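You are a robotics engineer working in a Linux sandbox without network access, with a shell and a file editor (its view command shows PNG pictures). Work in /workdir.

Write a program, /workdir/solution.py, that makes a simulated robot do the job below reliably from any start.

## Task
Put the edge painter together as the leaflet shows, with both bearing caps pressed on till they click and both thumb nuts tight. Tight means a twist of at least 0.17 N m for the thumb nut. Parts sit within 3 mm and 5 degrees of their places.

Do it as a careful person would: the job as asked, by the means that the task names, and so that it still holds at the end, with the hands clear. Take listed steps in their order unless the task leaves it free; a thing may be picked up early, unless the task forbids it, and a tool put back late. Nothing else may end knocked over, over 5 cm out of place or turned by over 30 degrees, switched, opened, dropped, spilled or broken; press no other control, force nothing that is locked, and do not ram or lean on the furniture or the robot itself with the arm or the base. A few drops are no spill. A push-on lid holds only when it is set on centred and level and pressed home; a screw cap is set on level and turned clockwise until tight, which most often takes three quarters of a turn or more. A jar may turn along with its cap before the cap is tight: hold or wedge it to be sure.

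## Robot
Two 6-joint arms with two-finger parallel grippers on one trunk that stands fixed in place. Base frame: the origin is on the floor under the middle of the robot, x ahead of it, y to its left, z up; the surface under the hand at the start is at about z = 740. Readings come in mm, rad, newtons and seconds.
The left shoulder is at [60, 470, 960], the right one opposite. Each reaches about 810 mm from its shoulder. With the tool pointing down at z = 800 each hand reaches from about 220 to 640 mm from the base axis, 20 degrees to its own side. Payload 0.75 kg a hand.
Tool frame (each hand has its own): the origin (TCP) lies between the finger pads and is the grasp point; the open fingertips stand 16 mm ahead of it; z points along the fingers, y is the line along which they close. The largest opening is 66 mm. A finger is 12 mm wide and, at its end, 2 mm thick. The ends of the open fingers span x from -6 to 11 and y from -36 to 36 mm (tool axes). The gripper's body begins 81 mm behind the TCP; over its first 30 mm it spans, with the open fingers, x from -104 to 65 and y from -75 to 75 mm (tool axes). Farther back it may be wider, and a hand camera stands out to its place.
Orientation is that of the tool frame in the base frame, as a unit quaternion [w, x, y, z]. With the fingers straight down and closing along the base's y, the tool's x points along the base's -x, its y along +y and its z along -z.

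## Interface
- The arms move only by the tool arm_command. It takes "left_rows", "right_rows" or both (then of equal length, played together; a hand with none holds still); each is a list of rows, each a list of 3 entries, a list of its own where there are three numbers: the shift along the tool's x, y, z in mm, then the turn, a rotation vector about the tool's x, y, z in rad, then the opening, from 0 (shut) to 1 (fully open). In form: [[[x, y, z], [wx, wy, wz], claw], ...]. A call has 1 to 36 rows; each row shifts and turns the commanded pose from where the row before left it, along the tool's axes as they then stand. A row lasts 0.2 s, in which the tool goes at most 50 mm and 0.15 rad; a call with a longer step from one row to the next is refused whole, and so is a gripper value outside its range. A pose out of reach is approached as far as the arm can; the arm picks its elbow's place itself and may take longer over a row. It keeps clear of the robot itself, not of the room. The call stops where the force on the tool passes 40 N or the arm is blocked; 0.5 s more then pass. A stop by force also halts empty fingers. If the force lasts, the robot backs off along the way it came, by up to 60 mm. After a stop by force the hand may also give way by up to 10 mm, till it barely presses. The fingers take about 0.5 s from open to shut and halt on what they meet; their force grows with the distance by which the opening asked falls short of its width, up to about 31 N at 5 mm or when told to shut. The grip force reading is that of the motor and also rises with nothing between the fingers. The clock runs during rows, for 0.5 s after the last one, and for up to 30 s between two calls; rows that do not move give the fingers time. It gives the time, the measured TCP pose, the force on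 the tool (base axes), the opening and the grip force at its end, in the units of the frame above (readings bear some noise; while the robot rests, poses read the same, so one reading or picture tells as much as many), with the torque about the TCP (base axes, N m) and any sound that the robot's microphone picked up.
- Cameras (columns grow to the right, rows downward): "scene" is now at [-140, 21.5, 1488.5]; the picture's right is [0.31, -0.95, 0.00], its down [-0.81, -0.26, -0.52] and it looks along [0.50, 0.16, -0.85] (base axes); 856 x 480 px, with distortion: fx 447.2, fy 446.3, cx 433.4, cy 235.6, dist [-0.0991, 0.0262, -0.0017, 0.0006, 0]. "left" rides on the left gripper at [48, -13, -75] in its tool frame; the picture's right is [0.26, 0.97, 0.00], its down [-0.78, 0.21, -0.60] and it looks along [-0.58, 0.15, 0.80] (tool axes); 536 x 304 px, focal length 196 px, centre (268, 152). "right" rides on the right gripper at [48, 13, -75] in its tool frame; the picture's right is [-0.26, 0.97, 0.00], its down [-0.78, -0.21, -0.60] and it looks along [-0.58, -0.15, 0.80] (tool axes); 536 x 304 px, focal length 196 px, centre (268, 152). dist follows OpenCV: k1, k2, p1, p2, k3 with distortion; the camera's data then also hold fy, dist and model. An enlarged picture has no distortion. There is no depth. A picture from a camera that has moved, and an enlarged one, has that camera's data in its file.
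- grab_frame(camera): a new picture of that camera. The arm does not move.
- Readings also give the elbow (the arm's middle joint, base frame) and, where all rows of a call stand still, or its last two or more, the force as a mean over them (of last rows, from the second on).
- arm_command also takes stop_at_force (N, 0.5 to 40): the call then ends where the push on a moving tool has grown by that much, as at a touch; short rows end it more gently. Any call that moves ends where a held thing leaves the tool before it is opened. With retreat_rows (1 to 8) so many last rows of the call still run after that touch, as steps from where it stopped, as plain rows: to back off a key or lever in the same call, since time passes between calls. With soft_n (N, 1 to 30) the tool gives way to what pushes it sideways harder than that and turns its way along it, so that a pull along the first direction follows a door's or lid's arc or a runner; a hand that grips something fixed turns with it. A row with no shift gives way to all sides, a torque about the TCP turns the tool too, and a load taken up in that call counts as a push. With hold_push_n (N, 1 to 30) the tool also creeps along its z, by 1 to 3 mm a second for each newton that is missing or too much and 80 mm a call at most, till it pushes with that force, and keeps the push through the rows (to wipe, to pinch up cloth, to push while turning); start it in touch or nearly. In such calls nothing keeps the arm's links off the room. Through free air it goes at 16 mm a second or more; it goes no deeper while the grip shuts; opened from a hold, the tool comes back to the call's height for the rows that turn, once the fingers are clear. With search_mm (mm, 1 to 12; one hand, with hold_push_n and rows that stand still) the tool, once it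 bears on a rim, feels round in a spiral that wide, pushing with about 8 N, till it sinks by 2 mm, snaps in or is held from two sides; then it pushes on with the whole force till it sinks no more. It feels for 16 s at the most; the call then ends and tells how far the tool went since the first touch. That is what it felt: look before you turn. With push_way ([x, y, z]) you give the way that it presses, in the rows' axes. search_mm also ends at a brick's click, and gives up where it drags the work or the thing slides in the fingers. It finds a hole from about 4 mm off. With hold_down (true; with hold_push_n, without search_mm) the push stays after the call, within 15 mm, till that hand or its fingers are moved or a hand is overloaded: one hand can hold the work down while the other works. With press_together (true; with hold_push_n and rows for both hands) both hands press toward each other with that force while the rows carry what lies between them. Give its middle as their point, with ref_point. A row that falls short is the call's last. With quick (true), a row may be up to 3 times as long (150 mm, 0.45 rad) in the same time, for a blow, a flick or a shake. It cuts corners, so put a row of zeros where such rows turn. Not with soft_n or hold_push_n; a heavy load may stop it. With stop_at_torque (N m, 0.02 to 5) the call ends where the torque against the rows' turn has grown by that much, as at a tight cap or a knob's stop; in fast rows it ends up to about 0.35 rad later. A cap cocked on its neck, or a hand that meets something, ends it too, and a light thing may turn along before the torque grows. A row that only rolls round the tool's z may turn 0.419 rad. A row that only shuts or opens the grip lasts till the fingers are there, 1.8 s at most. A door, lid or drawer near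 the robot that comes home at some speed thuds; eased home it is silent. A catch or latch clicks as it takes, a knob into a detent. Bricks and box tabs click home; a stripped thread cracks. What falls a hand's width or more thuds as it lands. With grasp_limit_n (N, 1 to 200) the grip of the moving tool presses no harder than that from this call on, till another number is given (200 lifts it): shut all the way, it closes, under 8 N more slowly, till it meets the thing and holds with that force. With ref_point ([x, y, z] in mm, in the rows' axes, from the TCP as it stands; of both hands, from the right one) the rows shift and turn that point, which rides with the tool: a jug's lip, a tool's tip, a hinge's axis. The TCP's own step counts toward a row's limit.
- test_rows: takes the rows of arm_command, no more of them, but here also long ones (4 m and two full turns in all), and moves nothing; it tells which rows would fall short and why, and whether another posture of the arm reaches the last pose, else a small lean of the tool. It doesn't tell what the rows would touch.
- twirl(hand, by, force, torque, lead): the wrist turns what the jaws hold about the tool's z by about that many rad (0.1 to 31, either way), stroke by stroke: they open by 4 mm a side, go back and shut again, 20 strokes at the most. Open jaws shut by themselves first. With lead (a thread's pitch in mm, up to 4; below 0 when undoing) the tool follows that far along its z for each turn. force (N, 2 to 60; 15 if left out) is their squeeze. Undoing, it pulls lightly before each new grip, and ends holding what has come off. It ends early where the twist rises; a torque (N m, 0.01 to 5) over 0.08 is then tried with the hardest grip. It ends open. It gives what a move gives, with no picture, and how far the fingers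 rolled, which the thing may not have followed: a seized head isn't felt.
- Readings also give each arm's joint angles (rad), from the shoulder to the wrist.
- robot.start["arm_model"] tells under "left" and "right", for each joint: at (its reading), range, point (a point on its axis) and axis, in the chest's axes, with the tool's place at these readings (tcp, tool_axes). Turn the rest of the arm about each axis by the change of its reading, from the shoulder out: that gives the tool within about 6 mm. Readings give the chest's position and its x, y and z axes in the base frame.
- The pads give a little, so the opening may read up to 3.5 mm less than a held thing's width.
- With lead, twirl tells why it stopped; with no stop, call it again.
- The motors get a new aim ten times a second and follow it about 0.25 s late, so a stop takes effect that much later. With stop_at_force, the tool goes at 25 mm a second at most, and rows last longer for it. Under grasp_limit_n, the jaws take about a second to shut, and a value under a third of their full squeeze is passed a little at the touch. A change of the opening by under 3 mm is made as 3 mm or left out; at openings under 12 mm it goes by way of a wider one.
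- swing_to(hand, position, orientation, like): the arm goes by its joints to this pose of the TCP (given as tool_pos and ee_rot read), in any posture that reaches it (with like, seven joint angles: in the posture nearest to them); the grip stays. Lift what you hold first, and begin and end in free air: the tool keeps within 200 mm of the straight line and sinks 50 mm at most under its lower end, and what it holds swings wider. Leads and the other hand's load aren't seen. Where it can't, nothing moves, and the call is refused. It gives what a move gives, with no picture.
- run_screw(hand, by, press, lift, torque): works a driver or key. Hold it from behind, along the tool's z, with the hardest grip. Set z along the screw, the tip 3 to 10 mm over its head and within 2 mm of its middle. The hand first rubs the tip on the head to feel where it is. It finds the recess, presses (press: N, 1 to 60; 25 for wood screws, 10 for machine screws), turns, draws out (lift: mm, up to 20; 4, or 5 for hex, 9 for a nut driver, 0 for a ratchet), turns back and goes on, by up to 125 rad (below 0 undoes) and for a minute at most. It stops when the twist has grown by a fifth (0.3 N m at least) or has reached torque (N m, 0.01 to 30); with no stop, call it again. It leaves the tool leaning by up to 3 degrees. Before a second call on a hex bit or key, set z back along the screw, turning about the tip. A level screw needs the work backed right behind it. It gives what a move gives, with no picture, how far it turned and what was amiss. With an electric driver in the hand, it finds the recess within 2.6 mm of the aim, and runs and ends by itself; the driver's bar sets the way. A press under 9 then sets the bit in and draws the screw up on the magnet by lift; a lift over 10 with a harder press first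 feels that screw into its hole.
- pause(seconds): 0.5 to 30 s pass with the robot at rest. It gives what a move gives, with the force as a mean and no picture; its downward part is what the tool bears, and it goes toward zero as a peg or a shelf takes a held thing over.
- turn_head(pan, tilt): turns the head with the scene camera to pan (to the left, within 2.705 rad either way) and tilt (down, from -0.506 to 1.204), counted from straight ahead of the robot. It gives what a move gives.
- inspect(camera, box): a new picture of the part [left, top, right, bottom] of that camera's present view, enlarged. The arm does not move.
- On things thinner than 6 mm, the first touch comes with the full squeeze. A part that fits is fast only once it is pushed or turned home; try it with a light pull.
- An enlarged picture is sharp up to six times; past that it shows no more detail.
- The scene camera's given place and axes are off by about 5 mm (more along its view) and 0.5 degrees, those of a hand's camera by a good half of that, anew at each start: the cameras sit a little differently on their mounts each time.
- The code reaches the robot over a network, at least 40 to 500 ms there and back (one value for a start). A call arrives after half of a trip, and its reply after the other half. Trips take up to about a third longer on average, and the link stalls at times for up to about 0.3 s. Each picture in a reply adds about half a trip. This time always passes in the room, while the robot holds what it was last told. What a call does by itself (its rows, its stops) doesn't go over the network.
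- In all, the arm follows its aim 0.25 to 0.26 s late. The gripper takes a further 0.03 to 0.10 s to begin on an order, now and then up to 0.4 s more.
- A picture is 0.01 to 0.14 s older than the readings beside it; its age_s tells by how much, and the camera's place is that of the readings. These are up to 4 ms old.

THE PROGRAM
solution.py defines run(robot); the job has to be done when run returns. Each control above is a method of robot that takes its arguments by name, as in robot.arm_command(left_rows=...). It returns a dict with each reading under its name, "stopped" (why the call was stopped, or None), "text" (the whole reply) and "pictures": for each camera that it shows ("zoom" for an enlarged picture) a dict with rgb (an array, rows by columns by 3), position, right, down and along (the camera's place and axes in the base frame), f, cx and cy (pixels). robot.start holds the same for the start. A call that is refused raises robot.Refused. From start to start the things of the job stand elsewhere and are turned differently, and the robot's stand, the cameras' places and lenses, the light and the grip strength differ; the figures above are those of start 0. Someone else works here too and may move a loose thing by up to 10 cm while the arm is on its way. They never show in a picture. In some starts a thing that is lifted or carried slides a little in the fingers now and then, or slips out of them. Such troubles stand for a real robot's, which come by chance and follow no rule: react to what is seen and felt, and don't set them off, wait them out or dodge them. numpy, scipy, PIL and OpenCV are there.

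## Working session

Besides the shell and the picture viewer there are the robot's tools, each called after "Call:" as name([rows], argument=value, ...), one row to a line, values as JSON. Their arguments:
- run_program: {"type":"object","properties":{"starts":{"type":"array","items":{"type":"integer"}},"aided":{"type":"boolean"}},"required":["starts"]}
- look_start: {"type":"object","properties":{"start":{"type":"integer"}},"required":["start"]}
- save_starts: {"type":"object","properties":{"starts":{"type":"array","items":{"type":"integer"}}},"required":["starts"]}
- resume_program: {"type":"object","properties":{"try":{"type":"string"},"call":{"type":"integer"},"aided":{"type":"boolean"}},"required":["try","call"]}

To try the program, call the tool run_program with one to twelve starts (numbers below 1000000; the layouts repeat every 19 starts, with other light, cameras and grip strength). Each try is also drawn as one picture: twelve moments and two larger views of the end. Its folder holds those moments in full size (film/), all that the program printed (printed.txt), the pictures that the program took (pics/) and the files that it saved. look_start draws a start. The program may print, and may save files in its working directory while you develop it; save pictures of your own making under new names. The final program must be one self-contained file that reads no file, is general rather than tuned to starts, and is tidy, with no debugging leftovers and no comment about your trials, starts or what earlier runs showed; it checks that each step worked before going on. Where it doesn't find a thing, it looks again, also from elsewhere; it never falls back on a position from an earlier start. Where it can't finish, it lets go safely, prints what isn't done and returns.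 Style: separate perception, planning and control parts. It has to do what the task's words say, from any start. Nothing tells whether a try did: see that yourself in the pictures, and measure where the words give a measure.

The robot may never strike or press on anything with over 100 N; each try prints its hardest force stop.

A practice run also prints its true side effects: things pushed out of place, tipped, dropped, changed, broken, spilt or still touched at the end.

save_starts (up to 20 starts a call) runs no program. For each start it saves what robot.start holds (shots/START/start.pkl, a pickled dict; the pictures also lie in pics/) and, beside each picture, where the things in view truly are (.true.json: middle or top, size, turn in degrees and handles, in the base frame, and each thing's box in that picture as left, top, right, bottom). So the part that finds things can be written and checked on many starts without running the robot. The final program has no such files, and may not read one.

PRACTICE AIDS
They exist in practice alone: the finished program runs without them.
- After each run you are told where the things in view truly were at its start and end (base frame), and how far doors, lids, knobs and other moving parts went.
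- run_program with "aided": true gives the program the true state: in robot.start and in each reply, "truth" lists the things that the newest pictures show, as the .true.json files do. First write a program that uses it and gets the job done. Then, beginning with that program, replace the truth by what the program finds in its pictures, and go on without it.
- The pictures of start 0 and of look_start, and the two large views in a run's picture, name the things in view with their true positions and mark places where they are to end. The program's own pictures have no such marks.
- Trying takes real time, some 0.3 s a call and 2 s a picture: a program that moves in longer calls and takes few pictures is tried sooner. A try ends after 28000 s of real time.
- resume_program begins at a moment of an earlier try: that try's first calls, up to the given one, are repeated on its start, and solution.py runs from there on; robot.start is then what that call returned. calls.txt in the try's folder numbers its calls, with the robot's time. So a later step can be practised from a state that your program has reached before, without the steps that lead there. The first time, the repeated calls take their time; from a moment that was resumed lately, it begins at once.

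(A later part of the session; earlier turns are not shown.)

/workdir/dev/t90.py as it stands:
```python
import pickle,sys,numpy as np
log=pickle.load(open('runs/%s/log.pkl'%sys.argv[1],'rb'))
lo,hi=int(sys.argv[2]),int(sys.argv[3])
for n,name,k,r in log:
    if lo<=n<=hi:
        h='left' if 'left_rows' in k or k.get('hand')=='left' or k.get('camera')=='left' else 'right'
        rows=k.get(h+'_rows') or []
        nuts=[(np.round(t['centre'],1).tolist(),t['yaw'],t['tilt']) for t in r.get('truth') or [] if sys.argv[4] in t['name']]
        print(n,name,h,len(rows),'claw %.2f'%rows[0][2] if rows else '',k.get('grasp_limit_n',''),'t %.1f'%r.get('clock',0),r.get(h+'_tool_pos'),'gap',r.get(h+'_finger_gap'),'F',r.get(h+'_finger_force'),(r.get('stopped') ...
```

```bash
cd /workdir; cat src/h_sight.py; grep -n "stopped" runs/063_start192/notes.txt; ls runs | tail -20
```

```text
def zoom_box(picture, points, most):
    """A box of the picture's own proportions round points that are given in the camera's axes."""
    pixels = picture.project(points).clip(0, picture.size)
    low, high = pixels.min(0), pixels.max(0)
    size = picture.size * np.clip(((high - low) / picture.size).max(), 1 / most, 0.6)
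    corner = ((low + high - size) / 2).clip(0, picture.size - size)
    return [int(v) for v in (*corner, *(corner + size))]


class Sight:
    """Takes pictures and keeps the world up to date. Each look through a hand's camera also corrects that arm's calibration."""
    FOUND, GOOD, SURE, CLEAR = 0.45, 0.6, 0.64, 0.75

    def __init__(self, robot, world):
        self.robot, self.world = robot, world
        self.scene_camera = None
        self.pictures, self.camera, self.bodies = None, None, None

    def _whole(self, camera):
        return Picture(self.robot.grab_frame(camera=camera)["pictures"][camera])

    def _enlarged(self, camera, whole, points):
        zoom = Picture(self.robot.inspect(camera=camera, box=zoom_box(whole, points, 4))["pictures"]["zoom"])
        zoom.drift = inv(whole.camera) @ zoom.camera
        return zoom

    def _find_mat(self, whole, plate):
        """Finds the mat, and with it the scene camera's true pose."""
        mounting, loose = spread((5, 5, 7), 0.5, whole.camera), spread((12, 12, 0.1), (0.05, 0.05, 1.5))
        camera, outline = Body(None, whole.camera, mounting), Body(MAT_OUTLINE, find_mat(whole), loose)
        fit([whole], camera, [outline, plate], (4.0, 2.5, 1.5))
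        zoom = self._enlarged("scene", whole, apply(inv(camera.pose) @ outline.pose, corners((-200, -370, 0), (200, 330, 30))))
        fits = [(Body(None, camera.pose, mounting), Body(MAT, outline.pose @ shift(x), loose)) for x in range(-16, 25, 8)]
        for camera, mat in fits:
            camera.prior = whole.camera
            fit([whole, zoom], camera, [mat, plate], (3.0, 1.8, 1.1))
        camera, mat = max(fits, key=lambda pair: pair[1].support)
        note("mat", mat.pose[:2, 3], mat.support)
        if mat.support < 0.55:
            raise Trouble("the mat is not to be seen")
        self.world.mat, self.scene_camera = mat.pose, camera.pose
        return zoom

    def survey(self):
        """Looks over the workplace with the scene camera: checks the things that are known, and seeks the lost ones."""
        world, whole, plate = self.world, self._whole("scene"), Body(PLATE, np.eye(4), shown=False)
        if world.mat is None:
            zoom = self._find_mat(whole, plate)
        else:
            zoom = self._enlarged("scene", whole, apply(inv(self.scene_camera) @ world.mat, corners((-200, -370, 0), (200, 330, 30))))
        standing = world.standing()
        camera = Body(None, self.scene_camera, spread(1, 0.1))
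        bodies = [Body(shape, thing.pose, thing.covariance + spread((1, 1, 0), (0, 0, 1))) for thing, shape in standing]
        fit([zoom], camera, [Body(MAT, world.mat), plate] + bodies, (3.0, 1.8, 1.1))
        for (thing, _), body in zip(standing, bodies):
            if body.count >= 25 and body.support < 0.5:
                note("survey misses", thing.kind.name, body.support, body.count)
                thing.lose()
        self._seek(zoom, Body(None, camera.pose), [plate], True)

    def _seek(self, picture, camera, hiders, wary):
        """Seeks the lost things in a picture; if wary, not where a closer look has found nothing."""
        world = self.world
        lost = world.lost()
        if not lost:
            return
        finder = Finder(picture, camera, world, hiders + [Body(shape, thing.pose) for thing, shape in world.standing()])
        for thing in lost:
            if thing is world.cradle and world.roller in lost:
                place = finder.take(FULL_CRADLE)
                if place is not None:
                    thing.put(place, 2, 3)
                    world.roller.put(place @ IN_CRADLE, 2, 3)
            if thing is world.frame:
                self._seek_frame(finder)
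            elif thing.pose is None:
                self._seek_part(finder, thing, thing.empty_places if wary else ())
            thing.examined = thing.pose is not None and self._plain(thing)
            note("found", thing.kind.name, thing.pose is not None and thing.pose[:3, 3], thing.pose is not None and thing.pose[2, :3])

    def _plain(self, thing):
        """Whether a find needs no closer look: it stands upright, is no cap, and can't be a drawing on the leaflet."""
        depth = (inv(self.world.mat) @ thing.pose)[0, 3]
        return thing.kind is not CAP and thing.pose[2, 2] > 0.9 and depth < World.LEAFLET_LINES[0]

    def _seek_part(self, finder, thing, shunned):
        """Seeks a thing on the table. After trouble with it, it may also have come to lie on its seat or on the frame."""
        frame = self.world.frame.pose if thing.failures else None
        seatable = frame is not None and (thing.kind is not WIPER or self.world.trough.done)
        if seatable:
            thing.seat = finder.taken_seat(thing.kind, frame)
        place = finder.take(thing.kind, shunned, frame) if thing.seat is None else None
        if place is not None:
            thing.put(thing.likeliest(place), 2, 4)
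        elif seatable and thing.seat is None and thing.failures % 3 == 1:
            thing.seat = finder.taken_seat(thing.kind, frame, askew=True)

    def _seek_frame(self, finder):
        """Seeks the frame with all that is seated on it."""
        frame = self.world.frame
        colours = [thing.kind.colour for thing in self.world.things if thing is frame or thing.seat is not None]
        headings = FRAME.twins[:1] if len(colours) > 1 else FRAME.twins
        place = finder.take(Kind(FRAME.name, self.world.assembly(), colours, FRAME.rests, twins=headings))
        if place is not None:
            frame.put(frame.likeliest(place), 2, 4)

    def seek_nearby(self):
        """Seeks the lost things in the last look."""
        for picture in self.pictures[::-1]:
            self._seek(picture, Body(self.camera.shape, self.camera.pose), [], False)

    def _shoot(self, arm, focus):
        """A whole picture and an enlarged one of the focus, points in the tool's axes."""
        whole = self._whole(arm.hand)
        arm.note_camera(whole.camera)
        return [whole, self._enlarged(arm.hand, whole, apply(inv(arm.mount), focus))]

    def find_mount(self, arm):
        """Refines the camera's place on the hand from the edges of the fingers."""
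        pictures = self._shoot(arm, corners((-5, -arm.gap / 2 - 6, -5), (12, arm.gap / 2 + 6, 20)))
        camera, fingers = Body(None, arm.mount, arm.mount_covariance), Body(Shape(1.5), np.eye(4))
        fingers.shape.samples = Gripper.shape(arm.gap).samples
        wide_fit(pictures, camera, [fingers], camera, 1000)
        note("mount", arm.hand, fingers.support, offset(camera.pose, arm.given_mount))
        if fingers.support > self.FOUND:
            arm.mount, arm.mount_covariance = camera.pose, camera.covariance

    @staticmethod
    def _hand(arm, loaded):
        hand = Shape(1).join(Gripper.shape(arm.gap), inv(arm.mount), False)
        return hand.join(arm.load.kind.shape, inv(arm.mount) @ arm.hold, False) if loaded else hand

    def look(self, arm, focus, unsure=None):
        """Looks at the focus, points in the room, and tells each standing thing whether it was seen.

        A seated thing that is unsure has no say in where the frame stands.
        """
        world, pictures = self.world, self._shoot(arm, apply(inv(arm.tool()), focus))
        standing, hand, fits = world.standing(unsure), self._hand(arm, arm.load is not None), []
        for doubt in (0, 1, 4):
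            arm.calibration.doubt(doubt)
            camera = Body(hand, *arm.calibration.camera(arm.q, arm.mount))
            things = {thing: Body(shape, thing.pose, thing.covariance) for thing, shape in standing}
            if unsure:
                things[unsure] = Body(unsure.kind.shape, world.frame.pose @ unsure.seat, shown=False)
            bodies = [Body(MAT, world.mat), *things.values()]
            if doubt or np.trace(camera.covariance[:3, :3]) > 3.0 ** 2:
                wide_fit(pictures, camera, bodies, camera)
            else:
                fit(pictures[:1], camera, bodies, (4.0, 2.5, 1.6))
                fit(pictures, camera, bodies, (3.0, 1.8, 1.1))
            leap = norm(offset(camera.pose, camera.prior)[:3]) * (doubt > 0 and arm.calibrated)
            fits.append((max(camera.support, bodies[0].support * (bodies[0].count > 120)) - 0.008 * leap, camera, things))
            if fits[-1][0] > self.GOOD:
                break
        quality, camera, self.bodies = max(fits, key=lambda option: option[0])
        self.pictures, self.camera = pictures, camera
        if quality < self.FOUND or camera.count < 60:
            raise Trouble("the %s camera's view makes no sense" % arm.hand)
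        arm.calibration.learn(arm.q, arm.mount, camera)
        for thing, body in self.bodies.items():
            self._adopt(thing, body)

    def _adopt(self, thing, body):
        thing.seen = body.count >= 20 and body.support > self.FOUND
        if thing.seen:
            thing.pose, thing.covariance = body.pose, body.covariance + spread((0.2, 0.2, 0.03), (0.03, 0.03, 0.15))

    def _others(self, thing):
        return [Body(body.shape, body.pose, shown=False) for other, body in self.bodies.items() if other is not thing]

    def _measure(self, thing, body, camera, wider, widest, enough=SURE):
        """Fits a body to the last look, first finely and then with wider spreads. A wider fit has to be clearly better."""
        pictures, others = self.pictures[::-1], self._others(thing)
        near, far = Body(body.shape, body.pose, wider), Body(body.shape, body.pose, widest)
        fit(pictures, camera, [body] + others, (1.5, 1.1))
        fit(pictures, camera, [near] + others, (3.0, 1.8, 1.1))
        best = near if near.support > body.support + 0.05 else body
        if best.support < enough:
            wide_fit(pictures, camera, [far] + others, far, 4000)
        note("   measured", body.support, near.support, far.support)
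        return far if far.support > max(best.support + 0.08, self.SURE) else best

    def look_at(self, arm, thing):
        """Looks at a standing thing, also if it has shifted a little. If it is not there, it is lost."""
        self.look(arm, thing.kind.box(thing.pose, 8))
        self.confirm(thing)

    def confirm(self, thing):
        """Makes sure that the last look showed a standing thing, and seeks it nearby if its edges were not clear."""
        body = self.bodies[thing]
        if body.support < self.CLEAR:
            again = Body(body.shape, body.prior, np.linalg.inv(body.information))
            other = self._measure(thing, again, Body(self.camera.shape, self.camera.pose),
                                  spread((2, 2, 0.1), (0.1, 0.1, 4)), spread((7, 7, 0.1), (0.1, 0.1, 10)))
            if other.support > body.support + 0.04:
                note("sought", thing.kind.name, offset(other.pose, body.pose), body.support, other.support, other.count)
                body = self.bodies[thing] = other
                self._adopt(thing, body)
        if body.support < 0.5 or not thing.seen:
            thing.miss()
            raise Trouble("the %s is not where it was" % thing.kind.name)

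    def watch_load(self, arm, lifted=True):
        """Looks at the thing in the hand and at what is round it, and measures how it is held."""
        thing = arm.load
        self.look(arm, thing.kind.box(arm.tool() @ arm.hold, 12))
        tool = self.camera.pose @ inv(arm.mount)
        if lifted:
            spreads = spread(0.15, 0.4), spread((1.0, 0.4, 1.0), (1.0, 2.0, 1.0), tool), spread((4, 1, 4), (3, 8, 3), tool)
        else:
            spreads = spread((1, 1, 0.12), 0.7), spread((1.5, 1.5, 0.2), 1.0), spread((3, 3, 1.5), 2.5)
        body = Body(thing.kind.shape, tool @ arm.hold, spreads[0])
        body = self._measure(thing, body, Body(self._hand(arm, False), self.camera.pose), *spreads[1:])
        note("hold", thing.kind.name, offset(inv(tool) @ body.pose, arm.hold), body.support, body.count)
        if body.support < self.FOUND:
            raise Trouble("it is not to be seen how the %s is held" % thing.kind.name)
        arm.hold = inv(tool) @ body.pose

    def seat_error(self, arm, thing):
        """Looks at a thing that should be on its seat. Gives its measured pose on the frame, or None if it isn't seen."""
        frame = self.world.frame
        self.look(arm, thing.kind.box(frame.pose @ thing.seat, 10), thing)
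        self.confirm(frame)
        body = Body(thing.kind.shape, frame.pose @ thing.seat, spread(0.8, 1.5))
        body = self._measure(thing, body, Body(self.camera.shape, self.camera.pose), spread(1.5, 2.5), spread(5, 10), 0.78)
        note("seated", thing.kind.name, offset(inv(frame.pose) @ body.pose, thing.seat), body.support, body.count)
        return inv(frame.pose) @ body.pose if body.support > 0.55 and body.count >= 20 else None

    def rest_of(self, arm, thing):
        """Looks closely at a thing to tell on which side it lies."""
        self.look(arm, thing.kind.box(thing.pose, 14))
        finder = Finder(self.pictures[1], Body(self.camera.shape, self.camera.pose), self.world, self._others(thing))
        foot = np.r_[thing.pose[:2, 3], apply(thing.pose, thing.kind.shape.skin)[:, 2].min()]
        body, score = max(finder.fits(thing.kind, foot), key=lambda pair: pair[1], default=(None, 0))
        note("rest", thing.kind.name, score, body and body.pose[2, :3])
        if score > 0.55:
            body.pose = thing.likeliest(body.pose)
            self._adopt(thing, body)
            self.bodies[thing] = body
        self.confirm(thing)

    def hole_shade(self, place):
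        """How bright the holes of a cap at this pose are against their face in the last look; None if that is not in view."""
        zoom = self.pictures[1]
        view = inv(self.camera.pose @ zoom.drift) @ place
        if -unit(inv(view)[:3, 3])[2] < 0.35:
            return None
        patch = grid((-1.2, -1.2), (1.2, 1.2), 0.4).reshape(-1, 3)
        light = [zoom.sample(zoom.rgb, zoom.project(apply(view, patch + (x, 0, -6)))[None]).mean() + 3 for x in (-9, 9, -3, 3)]
        note("holes", np.array(light), -unit(inv(view)[:3, 3])[2], max(light[:2]) / min(light[2:]))
        return max(light[:2]) / min(light[2:])
138:97 EXTRA arm_command stopped in row 28 (left hand): the held thing left the tool; the commanded pose is now the measured one {'heard': 'thud'}
259:257 EXTRA arm_command stopped in row 1 (left hand): the force on the tool passed its limit at 40 N (the readings are from after the stop); the commanded pose is now the measured one {}
260:258 stopped stopped in row 1 (left hand): the force on the tool passed its limit at 40 N (the readings are from after the stop); the commanded pose is now the measured one
261:258 TROUBLE the left arm was stopped on its way
519:615 EXTRA arm_command stopped in row 8 (left hand): the torque grew by the amount asked; the commanded pose is now the measured one {}
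529:625 EXTRA arm_command stopped in row 3 (left hand): the torque grew by the amount asked; the commanded pose is now the measured one {}
539:636 EXTRA arm_command stopped in row 3 (left hand): the torque grew by the amount asked; the commanded pose is now the measured one {}
691:860 EXTRA arm_command stopped in row 8 (left hand): the torque grew by the amount asked; the commanded pose is now the measured one {}
700:872 EXTRA arm_command stopped in row 2 (left hand): the torque grew by the amount asked; the commanded pose is now the measured one {}
709:883 EXTRA arm_command stopped in row 3 (left hand): the torque grew by the amount asked; the commanded pose is now the measured one {}
060_start157
061_start155
062_start155
062_start157
062_start159
062_start180
062_start183
062_start184
062_start185
062_start77777
063_start157
063_start183
063_start186
063_start187
063_start188
063_start189
063_start190
063_start191
063_start192
063_start77777
```

```bash
cd /workdir; sed -n 130,290p runs/063_start192/notes.txt | cut -c1-200; cat src/k_arm.py
```

```text
88    measured 0.56 0.71 0.00
88 sought trough [3.3 -0.6 0.2 | -0.0 -0.0 1.1] 0.56 0.71 532
89 lined up 1 0.45 4.74
91 settled [0.3 0.0 2.2 | -0.3 -0.5 -0.1]
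92   shut 57.60 32.60
94 look left [-0.1 0.0 0.4 | -0.0 -0.0 -0.0] sup 0.79 n 314 ca81 1.4s
94    measured 0.62 0.72 0.00
94 hold trough [-2.6 -0.0 3.7 | -0.1 1.1 -2.9] 0.72 516
97 EXTRA arm_command stopped in row 28 (left hand): the held thing left the tool; the commanded pose is now the measured one {'heard': 'thud'}
98 TROUBLE the trough slipped out of the fingers
101 STATE trough
105 survey misses trough 0.21 299
105    at seat trough [-1.2 0.2 -0.8 | -1.0 -1.4 2.6] 0.50 0.00 False
105    guess trough 0 [225.27 192.59  -0.  ] 0.44 252 0.39
105    guess trough 0 [215.84 181.34  -0.  ] 0.43 266 0.37
105    guess trough 0 [226.01 181.87  18.  ] 0.44 168 0.41
105    guess trough 0 [-105.85  208.97   -0.  ] 0.84 299 0.93
105    guess trough 0 [-105.84  208.97   -0.  ] 0.84 299 0.93
105    guess trough 0 [-119.83  200.03   18.  ] 0.67 201 0.69
105    guess trough 0 [-120.13  199.61   18.  ] 0.67 201 0.69
105    guess trough 0 [-105.66  209.09   22.  ] 0.85 201 0.89
105    guess trough 0 [-105.64  209.09   22.  ] 0.85 201 0.89
105 found trough [387.3  222.36 740.03] [-0. -0.  1.]
105 MOVE trough left w56 lean 7>7 skew 0 [387. 222.] -> [402.  81.] seat
108 look left [0.5 0.3 0.4 | -0.1 0.1 0.1] sup 0.77 n 1569 cr82 ro78 tr84 1.3s
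111 look left [-0.1 0.1 -0.0 | -0.0 0.0 0.0] sup 0.75 n 1295 cr78 tr84 2.3s
112 lined up 1 0.90 6.35
114 settled [0.1 -0.7 2.0 | -0.4 -0.3 0.0]
115   shut 54.80 32.90
117 look left [0.1 0.0 0.2 | 0.0 -0.0 0.0] sup 0.69 n 685 cr77 1.3s
117    measured 0.84 0.84 0.00
117 hold trough [-0.1 0.3 0.4 | -0.5 -0.2 0.0] 0.84 480
119 STATE insert
122 look left [-0.2 -0.1 0.1 | 0.0 -0.0 -0.0] sup 0.74 n 3242 fr72 cr72 de77 wi82 nu80 nu84 ca84 ca85 2.5s
122    measured 0.84 0.84 0.00
122 hold trough [-0.0 0.1 0.1 | -0.1 0.1 -0.1] 0.84 480
122    measured 0.73 0.73 0.00
125 look left [0.1 -0.1 0.2 | -0.0 -0.0 -0.0] sup 0.72 n 3093 fr73 cr81 de78 wi81 nu80 nu84 ca84 2.7s
125    measured 0.84 0.84 0.00
125 hold trough [0.0 0.0 0.1 | -0.1 0.0 -0.1] 0.84 482
125    measured 0.74 0.74 0.00
127 lined up 2 0.63 7.41
129 lowered trough [-1.9 -0.1 -5.5 | 0.3 0.2 0.0]
132 lowered trough [-0.5 -0.1 0.2 | -0.1 0.2 -0.1]
137 look left [0.0 -0.0 -0.3 | -0.0 -0.1 -0.0] sup 0.71 n 3041 fr72 cr84 de77 wi81 nu81 nu84 ca84 2.7s
137    measured 0.73 0.73 0.00
137    measured 0.83 0.83 0.00
137 seated trough [-0.2 0.4 0.3 | -0.2 -0.3 -0.0] 0.83 412
137 STATE wiper
141 MOVE wiper left w17 lean 7>7 skew 0 [384. -31.] -> [428.  82.] seat
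144 look left [-0.3 -0.1 0.1 | -0.0 -0.0 -0.0] sup 0.80 n 1635 fr74 de81 wi84 nu81 ca85 ca86 1.8s
147 look left [0.3 -0.0 -0.0 | -0.0 0.0 0.0] sup 0.76 n 1280 fr64 de80 wi79 nu85 ca85 1.9s
149 lined up 2 0.40 4.59
151 settled [-0.7 0.7 -0.8 | -0.3 -0.0 0.1]
152   shut 16.00 32.80
154 look left [-0.0 -0.0 -0.1 | -0.0 -0.1 -0.0] sup 0.75 n 762 fr62 de82 2.3s
154    measured 0.81 0.82 0.00
154 hold wiper [-0.1 0.2 0.2 | -0.1 -0.2 0.3] 0.81 222
156 STATE insert
159 look left [-0.1 -0.1 -0.1 | -0.0 -0.1 -0.1] sup 0.77 n 2092 fr76 de78 nu80 nu85 ca84 ca84 2.3s
159    measured 0.82 0.83 0.00
159 hold wiper [-0.0 -0.0 0.3 | 0.2 0.6 -0.1] 0.82 230
162 look left [-0.2 0.0 0.0 | 0.0 -0.0 0.0] sup 0.74 n 1822 fr74 de76 nu81 nu84 ca85 3.0s
162    measured 0.81 0.81 0.00
162 hold wiper [0.1 -0.0 0.1 | -0.1 0.3 -0.1] 0.81 216
162    measured 0.75 0.75 0.00
163 lined up 1 0.17 5.26
165 lowered wiper [-0.5 0.3 -4.3 | 0.5 0.3 -0.4]
169 lowered wiper [-0.9 0.3 -0.5 | 0.1 0.1 -0.2]
174 look left [0.3 -0.0 0.2 | 0.1 0.1 0.0] sup 0.73 n 2699 fr73 cr80 de78 nu81 nu84 ca84 ca85 2.3s
174    measured 0.74 0.74 0.00
174    measured 0.81 0.81 0.00
174 seated trough [0.0 0.6 0.8 | -0.5 0.4 0.1] 0.81 250
176 look left [-0.2 -0.0 -0.1 | -0.0 -0.0 0.0] sup 0.73 n 2569 fr74 de77 nu79 nu84 ca84 ca84 3.3s
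176    measured 0.75 0.75 0.00
176    measured 0.84 0.83 0.00
176 seated wiper [-0.5 0.6 -0.5 | 0.1 0.6 0.1] 0.84 262
176 STATE roller
180 MOVE roller left w24 lean 0>0 skew 0 [479. 177.] -> [402.  81.] seat
183 look left [0.2 -0.3 0.2 | 0.1 -0.0 -0.0] sup 0.75 n 3302 fr77 cr76 ro80 de79 nu78 nu84 ca83 ca85 2.1s
186 look left [-0.0 0.0 -0.2 | 0.0 -0.0 0.0] sup 0.77 n 2390 fr76 cr78 ro79 de82 nu83 nu81 ca83 ca84 1.0s
189 lined up 3 1.00 5.48
191 settled [0.8 -1.8 1.6 | 0.1 -0.3 -0.0]
192   shut 23.40 33.50
194 look left [-0.2 -0.0 0.0 | 0.0 -0.0 -0.0] sup 0.77 n 1747 fr77 cr76 nu81 ca83 ca84 1.3s
194    measured 0.82 0.83 0.00
194 hold roller [-0.5 -0.1 -0.1 | 0.4 0.2 -0.3] 0.82 156
196 STATE insert
199 look left [-0.0 -0.3 -0.1 | 0.0 0.0 -0.1] sup 0.79 n 1640 fr74 nu84 ca84 1.2s
199    measured 0.78 0.78 0.00
199 hold roller [-0.2 -0.0 0.1 | -0.1 0.2 0.2] 0.78 178
199    measured 0.76 0.76 0.00
202 look left [-0.0 -0.2 0.2 | 0.0 0.0 0.0] sup 0.79 n 1501 fr76 nu84 ca85 1.4s
202    measured 0.79 0.79 0.00
202 hold roller [0.1 0.1 0.1 | 0.0 0.1 0.3] 0.79 182
203 lined up 1 0.23 5.02
205 lowered roller [-0.6 0.5 -6.6 | 0.3 -0.1 -0.2]
207 lowered roller [-0.3 0.4 1.0 | 0.3 -0.1 -0.2]
212 look left [0.1 0.1 -0.2 | 0.0 0.0 0.0] sup 0.78 n 1749 fr75 nu84 ca85 1.5s
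212    measured 0.74 0.76 0.76
212 seated roller [0.1 0.2 0.1 | 0.4 2.0 0.9] 0.74 260
212 STATE bearing cap
220 look right [-0.0 -0.1 -0.2 | 0.1 -0.2 0.0] sup 0.82 n 2292 fr77 de83 nu85 nu85 ca85 ca82 1.9s
220 rest bearing cap 0.83 [ 0.  1. -0.]
220 holes [ 8.86  8.62 18.27 18.98] 0.61 0.49
220 MOVE bearing cap right w12 lean 14>14 skew 0 [492. -58.] -> [ 376. -157.] 
223 look right [0.0 -0.5 -0.1 | -0.0 -0.1 0.0] sup 0.82 n 1044 fr82 nu85 nu84 ca77 1.3s
226 look right [-0.0 -0.1 -0.0 | -0.0 -0.0 0.0] sup 0.82 n 654 fr83 nu84 nu83 ca79 1.3s
226 lined up 0 0.62 6.03
228 settled [-0.1 0.8 -0.1 | 0.0 -0.4 0.1]
229   shut 10.80 33.00
231 look right [0.0 0.0 0.0 | 0.0 0.0 -0.0] sup 0.80 n 352 fr82 nu85 1.3s
231    measured 0.80 0.79 0.00
231 hold bearing cap [-0.1 -0.0 -0.1 | 0.0 -0.2 0.0] 0.80 98
236 look right [0.4 -0.8 -0.3 | 0.0 0.0 0.0] sup 0.85 n 449 de84 nu85 1.7s
236    measured 0.77 0.77 0.00
236 hold bearing cap [0.0 0.0 -0.0 | 0.1 -0.0 0.0] 0.77 110
238 lined up 1 0.73 7.18
240 release [0.7 -0.6 0.1 | 0.2 0.5 -0.2]
245 look right [-0.1 0.3 -0.2 | -0.1 0.0 -0.0] sup 0.82 n 817 de84 nu85 ca74 1.3s
245    measured 0.65 0.75 0.00
245 put down [1.3 -0.4 -0.1 | -0.0 0.0 0.1]
245 MOVE bearing cap left w30 lean 52>37 skew 0 [ 378. -157.] -> [558. 143.] 
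250 look left [-0.1 0.0 0.2 | 0.1 -0.0 -0.0] sup 0.74 n 1378 de83 nu83 nu81 ca75 1.4s
253 look left [-0.1 -0.3 0.2 | 0.0 0.0 -0.1] sup 0.73 n 801 de79 nu84 nu70 ca68 1.3s
253    measured 0.68 0.73 0.00
253 sought bearing cap [-0.1 -1.2 -0.3 | -0.1 -0.1 0.6] 0.68 0.73 250
254 lined up 1 0.56 5.29
256 settled [0.9 0.3 0.2 | 0.1 -0.2 -0.7]
257 EXTRA arm_command stopped in row 1 (left hand): the force on the tool passed its limit at 40 N (the readings are from after the stop); the commanded pose is now the measured one {}
258 stopped stopped in row 1 (left hand): the force on the tool passed its limit at 40 N (the readings are from after the stop); the commanded pose is now the measured one
258 TROUBLE the left arm was stopped on its way
261 STATE bearing cap
265 MOVE bearing cap left w30 lean 52>37 skew 0 [ 378. -159.] -> [578. 202.] 
268 look left [0.1 -0.1 0.1 | 0.0 0.0 0.1] sup 0.74 n 1389 de82 nu83 nu80 ca78 1.7s
271 look left [-0.1 -0.1 0.0 | 0.0 -0.0 -0.0] sup 0.78 n 825 de82 nu84 nu74 ca77 1.3s
272 lined up 1 0.15 6.75
274 settled [0.7 -0.0 0.5 | -0.1 -0.4 -0.2]
275   shut 29.00 32.80
277 look left [-0.1 -0.1 -0.1 | 0.0 -0.0 -0.0] sup 0.78 n 499 de78 nu85 nu74 1.1s
277    measured 0.86 0.86 0.00
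277 hold bearing cap [-1.1 0.4 1.4 | 0.2 -0.4 -0.2] 0.86 194
282 look left [-0.1 -0.1 -0.2 | 0.0 -0.0 -0.1] sup 0.81 n 644 cr72 ca85 1.1s
282    measured 0.85 0.86 0.00
282 hold bearing cap [0.2 0.0 -0.1 | 0.1 -0.4 -0.1] 0.85 194
283 lined up 0 0.44 5.91
285 release [-0.6 -0.4 -3.7 | 0.2 0.4 0.1]
290 look left [0.1 -0.2 0.1 | 0.0 0.1 0.0] sup 0.80 n 1081 cr78 ca80 ca85 1.4s
290 put down [-1.3 -0.5 -0.1 | 0.0 -0.1 0.8]
290 MOVE bearing cap left w30 lean 7>7 skew 0 [577. 202.] -> [401. 105.] seat
294 look left [0.2 -0.1 0.1 | 0.1 -0.0 0.1] sup 0.77 n 655 ca83 0.8s
297 look left [0.1 0.2 -0.1 | -0.1 0.0 -0.0] sup 0.80 n 509 ca84 1.2s
297 lined up 0 0.97 5.67
299 settled [-1.1 -0.5 -1.3 | -0.2 0.4 -0.1]
300   shut 29.00 33.00
302 look left [0.1 0.1 0.1 | -0.0 0.0 -0.0] sup 0.74 n 199  1.1s
302    measured 0.85 0.86 0.00
302 hold bearing cap [-0.3 -0.0 0.2 | -0.0 -0.4 -0.0] 0.85 192
304 STATE insert
307 look left [-0.2 0.1 -0.1 | -0.0 -0.0 -0.0] sup 0.76 n 1839 fr75 cr82 2.3s
307    measured 0.22 0.84 0.00


# ======================================================================== control: one arm

class Arm:
    """One arm. Poses that it is given or tells are true ones, as far as its calibration knows.

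    Each joint trails its command by a play that depends on the way it last moved. The arm learns these lags, and
    commands a joint that is to stay put to the middle of its play.
    """
    STIFFNESS = np.array([250.0, 165.0, 320.0, 150.0, 150.0, 50.0])
    SCATTER = np.array([0.8, 0.0, 3.0, 2.5, 2.8, 3.0]) * 1e-3
    SHOULDER, LIGHT_PUSH = np.eye(6)[1], 0.012
    GENTLE_GRIP, FULL_GRIP = 8.0, 200.0

    def __init__(self, robot, world, hand):
        self.robot, self.world, self.hand = robot, world, hand
        self.linkage = Linkage(hand)
        self.calibration = Calibration(self.linkage)
        self.q, self.aim, self.claw, self.gap = None, None, 1.0, Gripper.WIDEST
        self.load, self.hold, self.load_width, self.gentle = None, None, 0.0, False
        self.calibrated = False
        self.lags, self.home = np.zeros((2, 6)), pose(self.linkage.shoulder + (270, 0, 90), rot(EY * np.pi))
        self._note(robot.start)
        self.given_mount = inv(self.linkage.tool(self.q)) @ Picture(robot.start["pictures"][hand]).camera
        self.mount, self.mount_covariance = self.given_mount, spread(3.5, 0.3)

    def _note(self, reply):
        w, *xyz = reply[self.hand + "_ee_rot"]
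        tool = pose(reply[self.hand + "_tool_pos"], Rotation.from_quat([*xyz, w]).as_matrix())
        self._note_joints(self.linkage.fused(np.delete(reply[self.hand + "_joint angles"], 2), tool))
        self.gap = float(reply[self.hand + "_finger_gap"])
        self.world.sounds += str(reply.get("heard") or "")

    def _note_joints(self, q):
        self.calibration.fade(0.0 if self.q is None else norm(q - self.q))
        self.q = q

    def note_camera(self, camera):
        self._note_joints(self.linkage.fused(self.q, camera @ inv(self.given_mount)))

    def tool(self):
        return self.calibration.tool(self.q)

    def joints(self, tool):
        q = self.calibration.joints(tool)
        if not self.linkage.allows(q, -0.04):
            raise Trouble("the arm can't reach a pose")
        return q

    def _command(self, q, way):
        """The command that brings each joint to q if it moves forward (way 1), backward (-1) or not at all (0)."""
        load = self.linkage.loads(q)[1]
        lags = self.lags + 1e-3 * np.array([[-3.3, 1.3 * load - 4, -3.3, -2.8, -6, -5], [2.9, 4 * load + 13, 15, 4, 4, 3]])
        return q - (lags[0] * (1 + way) + lags[1] * (1 - way)) / 2

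    def _learn(self, wanted, way):
        miss = (self.q - wanted).clip(-0.008, 0.008) * (0.3, 0.3, 0.3, 0.2, 0.2, 0.2)
        self.lags = (self.lags + miss * np.array([way > 0.9, way < -0.9])).clip(-0.015, 0.015)

    def jump(self, q):
        """Goes by the joints. This also makes the command known again after the robot has changed it."""
        command = self._command(q, np.zeros(6))
        aim = self.linkage.tool(command)
        x, y, z, w = Rotation.from_matrix(aim[:3, :3]).as_quat().tolist()
        try:
            reply = self.robot.swing_to(hand=self.hand, position=aim[:3, 3].tolist(), orientation=[w, x, y, z],
                                        like=np.insert(command, 2, 0).tolist())
        except self.robot.Refused:
            self.aim = self.linkage.tool(self.q) if self.aim is None else self.aim
            return
        self._note(reply)
        self.aim = self.linkage.tool(self.q) if reply["stopped"] else aim

    def _play(self, aims, rest, **options):
        """Commands the poses in turn, a row each, and some rows that stand still. Tells why the robot stopped, if it did."""
        steps = [inv(before) @ after for before, after in zip([self.aim] + aims, aims)]
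        rows = [[step[:3, 3].tolist(), rotvec(step).tolist(), self.claw] for step in steps + [np.eye(4)] * rest]
        limit = self.GENTLE_GRIP if self.gentle and self.load is not None else self.FULL_GRIP
        for first in range(0, len(rows), 36):
            try:
                reply = self.robot.arm_command(**{self.hand + "_rows": rows[first:first + 36]}, grasp_limit_n=limit, **options)
                self._note(reply)
            except self.robot.Refused as refusal:
                reply = {"stopped": str(refusal)}
            if reply["stopped"]:
                self.aim = self.linkage.tool(self.q)
                self.jump(self.q)
                return reply["stopped"]
        self.aim = aims[-1] if aims else self.aim

    def _send(self, commands, pace, rest=1):
        """Leads the command through joint angles, by at most pace mm a row."""
        aims = [self.aim]
        for command in commands:
            start, step = aims[-1], offset(self.linkage.tool(command), aims[-1])
            count = int(max(norm(step[:3]) / pace, norm(step[3:]) / 0.14)) + 1
            aims += [nudged(start, step * (k + 1) / count) for k in range(count)]
        reason = self._play(aims[1:], rest)
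        if self.load is not None and self.gap < self.load_width - 5:
            name, self.load.held, self.load = self.load.kind.name, False, None
            raise Trouble("the %s slipped out of the fingers" % name)
        if reason:
            note("stopped", reason)
            raise Trouble("the %s arm was stopped on its way" % self.hand)

    def _follow(self, path, pace, free=True):
        """Goes through joint readings."""
        steps = np.diff([self.q, *path], axis=0)
        ways = np.tanh(steps * len(path) / 0.003)
        commands = [self._command(q, way) for q, way in zip(path, ways)]
        if norm(offset(self.linkage.tool(self._command(self.q, ways[0])), self.aim)[:3]) > pace:
            self._send([self._command(self.q, 0.8 * ways[0])], 40, 0)
        self._send(commands, pace)
        if free:
            self._learn(path[-1], ways[-1])

    def _line(self, tool):
        start = self.tool()
        step = offset(tool, start)
        count = int(max(norm(step[:3]) / 15, norm(step[3:]) / 0.1)) + 1
        return [self.joints(nudged(start, step * (k + 1) / count)) for k in range(count)]

    def slide(self, tool, pace=18.0, free=True):
        """Goes straight to a pose."""
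        self._follow(self._line(tool), pace, free)

    def drag(self, tool):
        """Goes straight to a pose with a thing that rubs on the table."""
        self._send([self._command(q, np.zeros(6)) for q in self._line(tool)], 5.0, 2)

    def _skin(self):
        points = Gripper.shape(Gripper.WIDEST).skin
        return points if self.load is None else np.vstack([points, apply(self.hold, self.load.kind.shape.skin)])

    def _raised(self, q):
        """The posture lifted till hand and load are above all things, and drawn in as far as that needs."""
        tool, skin = self.calibration.tool(q), self._skin()
        lift = max(World.ABOVE_ALL - apply(tool, skin)[:, 2].min(), 0)
        inward = unit((self.linkage.shoulder - tool[:3, 3]) * (1, 1, 0))
        for pull in range(0, 120, 5):
            place = pose(lift * EZ + pull * inward) @ tool
            raised = self.calibration.joints(place)
            if self.linkage.allows(raised, -0.04) and (self.world.mat is None or self.world.room(apply(place, skin)).min() > 8):
                return raised
        return q

    def travel(self, tool):
        """Goes over all things to a pose."""
        goal = self.joints(tool)
        first, last = self._raised(self.q), self._raised(goal)
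        count = int(np.abs(last - first).max() / 0.12) + 1
        path = [self._raised(first + (last - first) * k / count) for k in range(count + 1)]
        path = [q for q in path if min(norm(q - self.q), norm(q - goal)) > 0.01]
        self._follow(path + [goal], 48.0 if self.load is None else 35.0)

    @property
    def parked(self):
        return self.aim is not None and norm(self.tool()[:3, 3] - self.home[:3, 3]) < 40

    def park(self):
        """Goes to rest at its own side, out of the scene camera's view."""
        if not self.parked:
            if self.aim is not None:
                self.travel(self.home)
            self.jump(self.joints(self.home))

    def _lowered(self, q, height):
        """The posture in which the shoulder alone has brought the tool to a height."""
        q = q.copy()
        for _ in range(2):
            q[1] += (height - self.calibration.tool(q)[2, 3]) / self.linkage.jacobian(q)[2, 1]
        return q

    def poise(self, tool, above, pace=12.0):
        """Goes to where the shoulder alone still has to lower the tool by some mm to reach the pose."""
        self.slide(self.calibration.tool(self._lowered(self.joints(tool), tool[2, 3] + above)), pace)

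    def line_up(self, tool, above, size, tolerance):
        """Hovers some mm above a pose, and trims the other joints till lowering the shoulder alone would meet it.

        size is that of the thing in hand.
        """
        weights, level = np.diag([1, 1, 1, 15 + 0.3 * size, 15 + 0.3 * size, size]), tool[2, 3]
        for attempt in range(12):
            landing = self._lowered(self.q, level)
            error = weights @ offset(tool @ shift(z=12), self.calibration.tool(landing) @ shift(z=12))
            if norm(error) < tolerance * (1 + 0.1 * attempt) and self.tool()[2, 3] < level + above + 6:
                break
            jacobian = weights @ self.linkage.jacobian(landing)
            reach = np.linalg.norm(jacobian - np.outer(jacobian[:, 1], jacobian[2] / jacobian[2, 1]), axis=0)
            options = []
            for used in list(itertools.product((0, 1), (1,), (0, 1), (0, 1), (0, 1), (0, 1)))[1:]:
                step = np.linalg.lstsq(jacobian * used, error, rcond=None)[0]
                options.append((norm(jacobian @ step - error) ** 2 + 0.4 * norm(self.SCATTER * reach * used) ** 2, step * used))
            wanted = self.q + 0.85 * min(options, key=lambda option: option[0])[1] * (1 - self.SHOULDER)
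            if not -3 < self.calibration.tool(wanted)[2, 3] - level - above < 5:
                wanted = self._lowered(wanted, level + above)
            way = np.sign(wanted - self.q)
            self._send([self._command(wanted, way + 0.25 * (-1) ** attempt * self.SHOULDER * (way == 0))], 40, int(way[1] != 0))
            self._learn(wanted, way)
        note("lined up", attempt, norm(error), self.tool()[2, 3] - level)

    def lower(self, height, push=0.0):
        """Lowers the tool with the shoulder alone, and commands that joint farther by the angle push.

        Tells how far above the height the tool has come to rest.
        """
        start = self.q
        self._send([self._command(start, 0.8 * self.SHOULDER)], 40, 0)
        self._send([self._command(self._lowered(start, height) + push * self.SHOULDER, self.SHOULDER)], 5.0)
        return self.tool()[2, 3] - height

    def settle(self, tool, tolerance):
        """Comes down to a pose from just above it, and again if that ends too far off."""
        overshoot = 0.0
        for attempt in range(3):
            if attempt:
                self.poise(tool, 5.0)
            self.line_up(tool, 5.0, 10, tolerance)
            overshoot = np.clip(-self.lower(tool[2, 3] + overshoot), 0, 3)
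            note("settled", offset(self.tool(), tool))
            if np.abs(offset(self.tool(), tool)[:3]).max() < 1.3 + tolerance:
                break

    def rub(self, tool, radius, floor):
        """Leads the tool round a small level circle about a pose, step by step, till it has sunk to the height floor.

        The wrist alone does this; the other joints keep up their push.
        """
        angles = np.linspace(0, 2 * np.pi, 9) + radius
        circle = radius * np.column_stack([np.cos(angles), np.sin(angles), 0 * angles])
        by_wrist = np.vstack([np.zeros((3, 3)), np.linalg.inv(self.linkage.jacobian(self.q)[[0, 1, 5], 3:])])
        centre = self.linkage.joints(self.aim) + by_wrist @ (0.8 * offset(tool, self.tool())[[0, 1, 5]].clip(-3, 3))
        for command in (*(centre + circle @ by_wrist.T), centre):
            if self.tool()[2, 3] > floor:
                self._send([command], 40, 0)

    def press(self, force, pace=5.0):
        """Bears down from a touch with about this force."""
        torques = self.linkage.jacobian(self.q)[2] * -1e-3 * force
        self._send([self._command(self.q, np.zeros(6)) + torques / self.STIFFNESS], pace, 3)

    def relax(self):
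        self._send([self._command(self.q, np.zeros(6))], 20, 0)

    def roll(self, angle, aside=0.0, pace=0.148, rest=0, **options):
        """Turns the hand about a line along the fingers, aside of the TCP toward its x. Tells why it was stopped, if it was."""
        count = int(abs(angle) / pace) + 1
        aims = [self.aim @ shift(aside) @ turn(EZ, angle * (k + 1) / count) @ shift(-aside) for k in range(count)]
        return self._play(aims, rest, **options)

    def open_to(self, gap):
        self.claw = float(np.clip(gap / Gripper.WIDEST, 0, 1))
        self._send([], 1, 2)

    def shut_on(self, width):
        """Shuts the fingers, and tells whether they hold something of that width."""
        self.open_to(0)
        return -4.5 < self.gap - width < 2

    def take(self, thing, width, hold):
        self.load, self.load_width, self.hold, self.gentle, thing.held = thing, width, hold, False, True

    def release(self, gap):
        if self.load is not None:
            self.load.held, self.load = False, None
        self.open_to(gap)
```

```bash
cd /workdir; python3 dev/t90.py 063_start192 250 278 "bearing cap" | cut -c1-260
```

```text
250 inspect left 0   t 0.0 None gap None F None  [([648.0, 116.0, 745.0], -170.0, 90), ([381.0, -150.0, 745.0], -180.0, 90)]
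251 arm_command left 9 claw 0.64 200.0 t 379.3 [387.0, -137.8, 760.2] gap 42.4 F 0.0  [([648.0, 116.0, 745.0], -170.0, 90), ([381.0, -150.0, 745.0], -180.0, 90)]
252 grab_frame left 0   t 0.0 None gap None F None  [([648.0, 116.0, 745.0], -170.0, 90), ([381.0, -150.0, 745.0], -180.0, 90)]
253 inspect left 0   t 0.0 None gap None F None  [([648.0, 116.0, 745.0], -170.0, 90), ([381.0, -150.0, 745.0], -180.0, 90)]
254 arm_command left 1 claw 0.64 200.0 t 380.7 [387.0, -139.4, 761.9] gap 42.4 F 0.1  [([648.0, 116.0, 745.0], -170.0, 90), ([381.0, -150.0, 745.0], -180.0, 90)]
255 arm_command left 1 claw 0.64 200.0 t 381.5 [387.1, -139.6, 762.1] gap 42.4 F 0.1  [([648.0, 116.0, 745.0], -170.0, 90), ([381.0, -150.0, 745.0], -180.0, 90)]
256 arm_command left 3 claw 0.64 200.0 t 382.7 [386.4, -138.1, 756.8] gap 42.4 F 0.2  [([648.0, 116.0, 745.0], -170.0, 90), ([381.0, -150.0, 745.0], -180.0, 90)]
257 arm_command left 2 claw 0.00 200.0 t 383.5 [384.8, -139.0, 757.1] gap 29.0 F 33.2 stopped in row 1 (left hand): the force on th [([648.0, 116.0, 745.0], -170.0, 90), ([381.0, -151.0, 745.0], 180.0, 90)]
258 swing_to left 0   t 384.3 [384.8, -138.7, 756.8] gap 31.2 F 0.0  [([648.0, 116.0, 745.0], -170.0, 90), ([381.0, -151.0, 745.0], 180.0, 90)]
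259 arm_command left 1 claw 0.00 200.0 t 385.6 [384.8, -138.7, 756.9] gap 29.0 F 33.3  [([648.0, 116.0, 745.0], -170.0, 90), ([381.0, -151.0, 745.0], 180.0, 90)]
260 arm_command left 2 claw 0.53 200.0 t 386.9 [385.3, -139.0, 758.0] gap 35.0 F 0.1  [([648.0, 116.0, 745.0], -170.0, 90), ([381.0, -151.0, 745.0], 180.0, 90)]
261 arm_command left 5 claw 0.53 200.0 t 388.5 [386.6, -115.4, 776.4] gap 35.0 F 0.1  [([648.0, 116.0, 745.0], -170.0, 90), ([381.0, -151.0, 745.0], 180.0, 90)]
262 arm_command left 27 claw 0.53 200.0 t 394.6 [329.4, 476.2, 1053.7] gap 35.0 F 0.0  [([648.0, 116.0, 745.0], -170.0, 90), ([381.0, -151.0, 745.0], 180.0, 90)]
263 swing_to left 0   t 395.4 [329.4, 475.0, 1053.6] gap 35.0 F 0.1  [([648.0, 116.0, 745.0], -170.0, 90), ([381.0, -151.0, 745.0], 180.0, 90)]
264 grab_frame right 0   t 0.0 None gap None F None  [([648.0, 116.0, 745.0], -170.0, 90), ([381.0, -151.0, 745.0], 180.0, 90)]
265 inspect right 0   t 0.0 None gap None F None  [([648.0, 116.0, 745.0], -170.0, 90), ([381.0, -151.0, 745.0], 180.0, 90)]
266 arm_command left 29 claw 0.64 200.0 t 403.0 [384.7, -96.9, 786.5] gap 42.0 F 0.1  [([648.0, 116.0, 745.0], -170.0, 90), ([381.0, -151.0, 745.0], 180.0, 90)]
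267 grab_frame left 0   t 0.0 None gap None F None  [([648.0, 116.0, 745.0], -170.0, 90), ([381.0, -151.0, 745.0], 180.0, 90)]
268 inspect left 0   t 0.0 None gap None F None  [([648.0, 116.0, 745.0], -170.0, 90), ([381.0, -151.0, 745.0], 180.0, 90)]
269 arm_command left 8 claw 0.64 200.0 t 405.8 [387.9, -138.9, 761.4] gap 42.0 F 0.1  [([648.0, 116.0, 745.0], -170.0, 90), ([381.0, -151.0, 745.0], 180.0, 90)]
270 grab_frame left 0   t 0.0 None gap None F None  [([648.0, 116.0, 745.0], -170.0, 90), ([381.0, -151.0, 745.0], 180.0, 90)]
271 inspect left 0   t 0.0 None gap None F None  [([648.0, 116.0, 745.0], -170.0, 90), ([381.0, -151.0, 745.0], 180.0, 90)]
272 arm_command left 1 claw 0.64 200.0 t 407.1 [386.5, -140.8, 763.3] gap 42.0 F 0.1  [([648.0, 116.0, 745.0], -170.0, 90), ([381.0, -151.0, 745.0], 180.0, 90)]
273 arm_command left 1 claw 0.64 200.0 t 407.9 [386.5, -140.7, 763.1] gap 42.0 F 0.1  [([648.0, 116.0, 745.0], -170.0, 90), ([381.0, -151.0, 745.0], 180.0, 90)]
274 arm_command left 4 claw 0.64 200.0 t 409.3 [386.1, -139.1, 757.1] gap 42.0 F 0.0  [([648.0, 116.0, 745.0], -170.0, 90), ([381.0, -151.0, 745.0], 180.0, 90)]
275 arm_command left 2 claw 0.00 200.0 t 410.5 [385.7, -139.1, 756.7] gap 29.0 F 32.8  [([648.0, 116.0, 745.0], -170.0, 90), ([382.0, -151.0, 745.0], -180.0, 90)]
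276 grab_frame left 0   t 0.0 None gap None F None  [([648.0, 116.0, 745.0], -170.0, 90), ([382.0, -151.0, 745.0], -180.0, 90)]
277 inspect left 0   t 0.0 None gap None F None  [([648.0, 116.0, 745.0], -170.0, 90), ([382.0, -151.0, 745.0], -180.0, 90)]
278 arm_command left 1 claw 0.00 8.0 t 411.9 [385.9, -138.9, 756.8] gap 29.6 F 8.8  [([648.0, 116.0, 745.0], -170.0, 90), ([382.0, -151.0, 745.0], -180.0, 90)]
```

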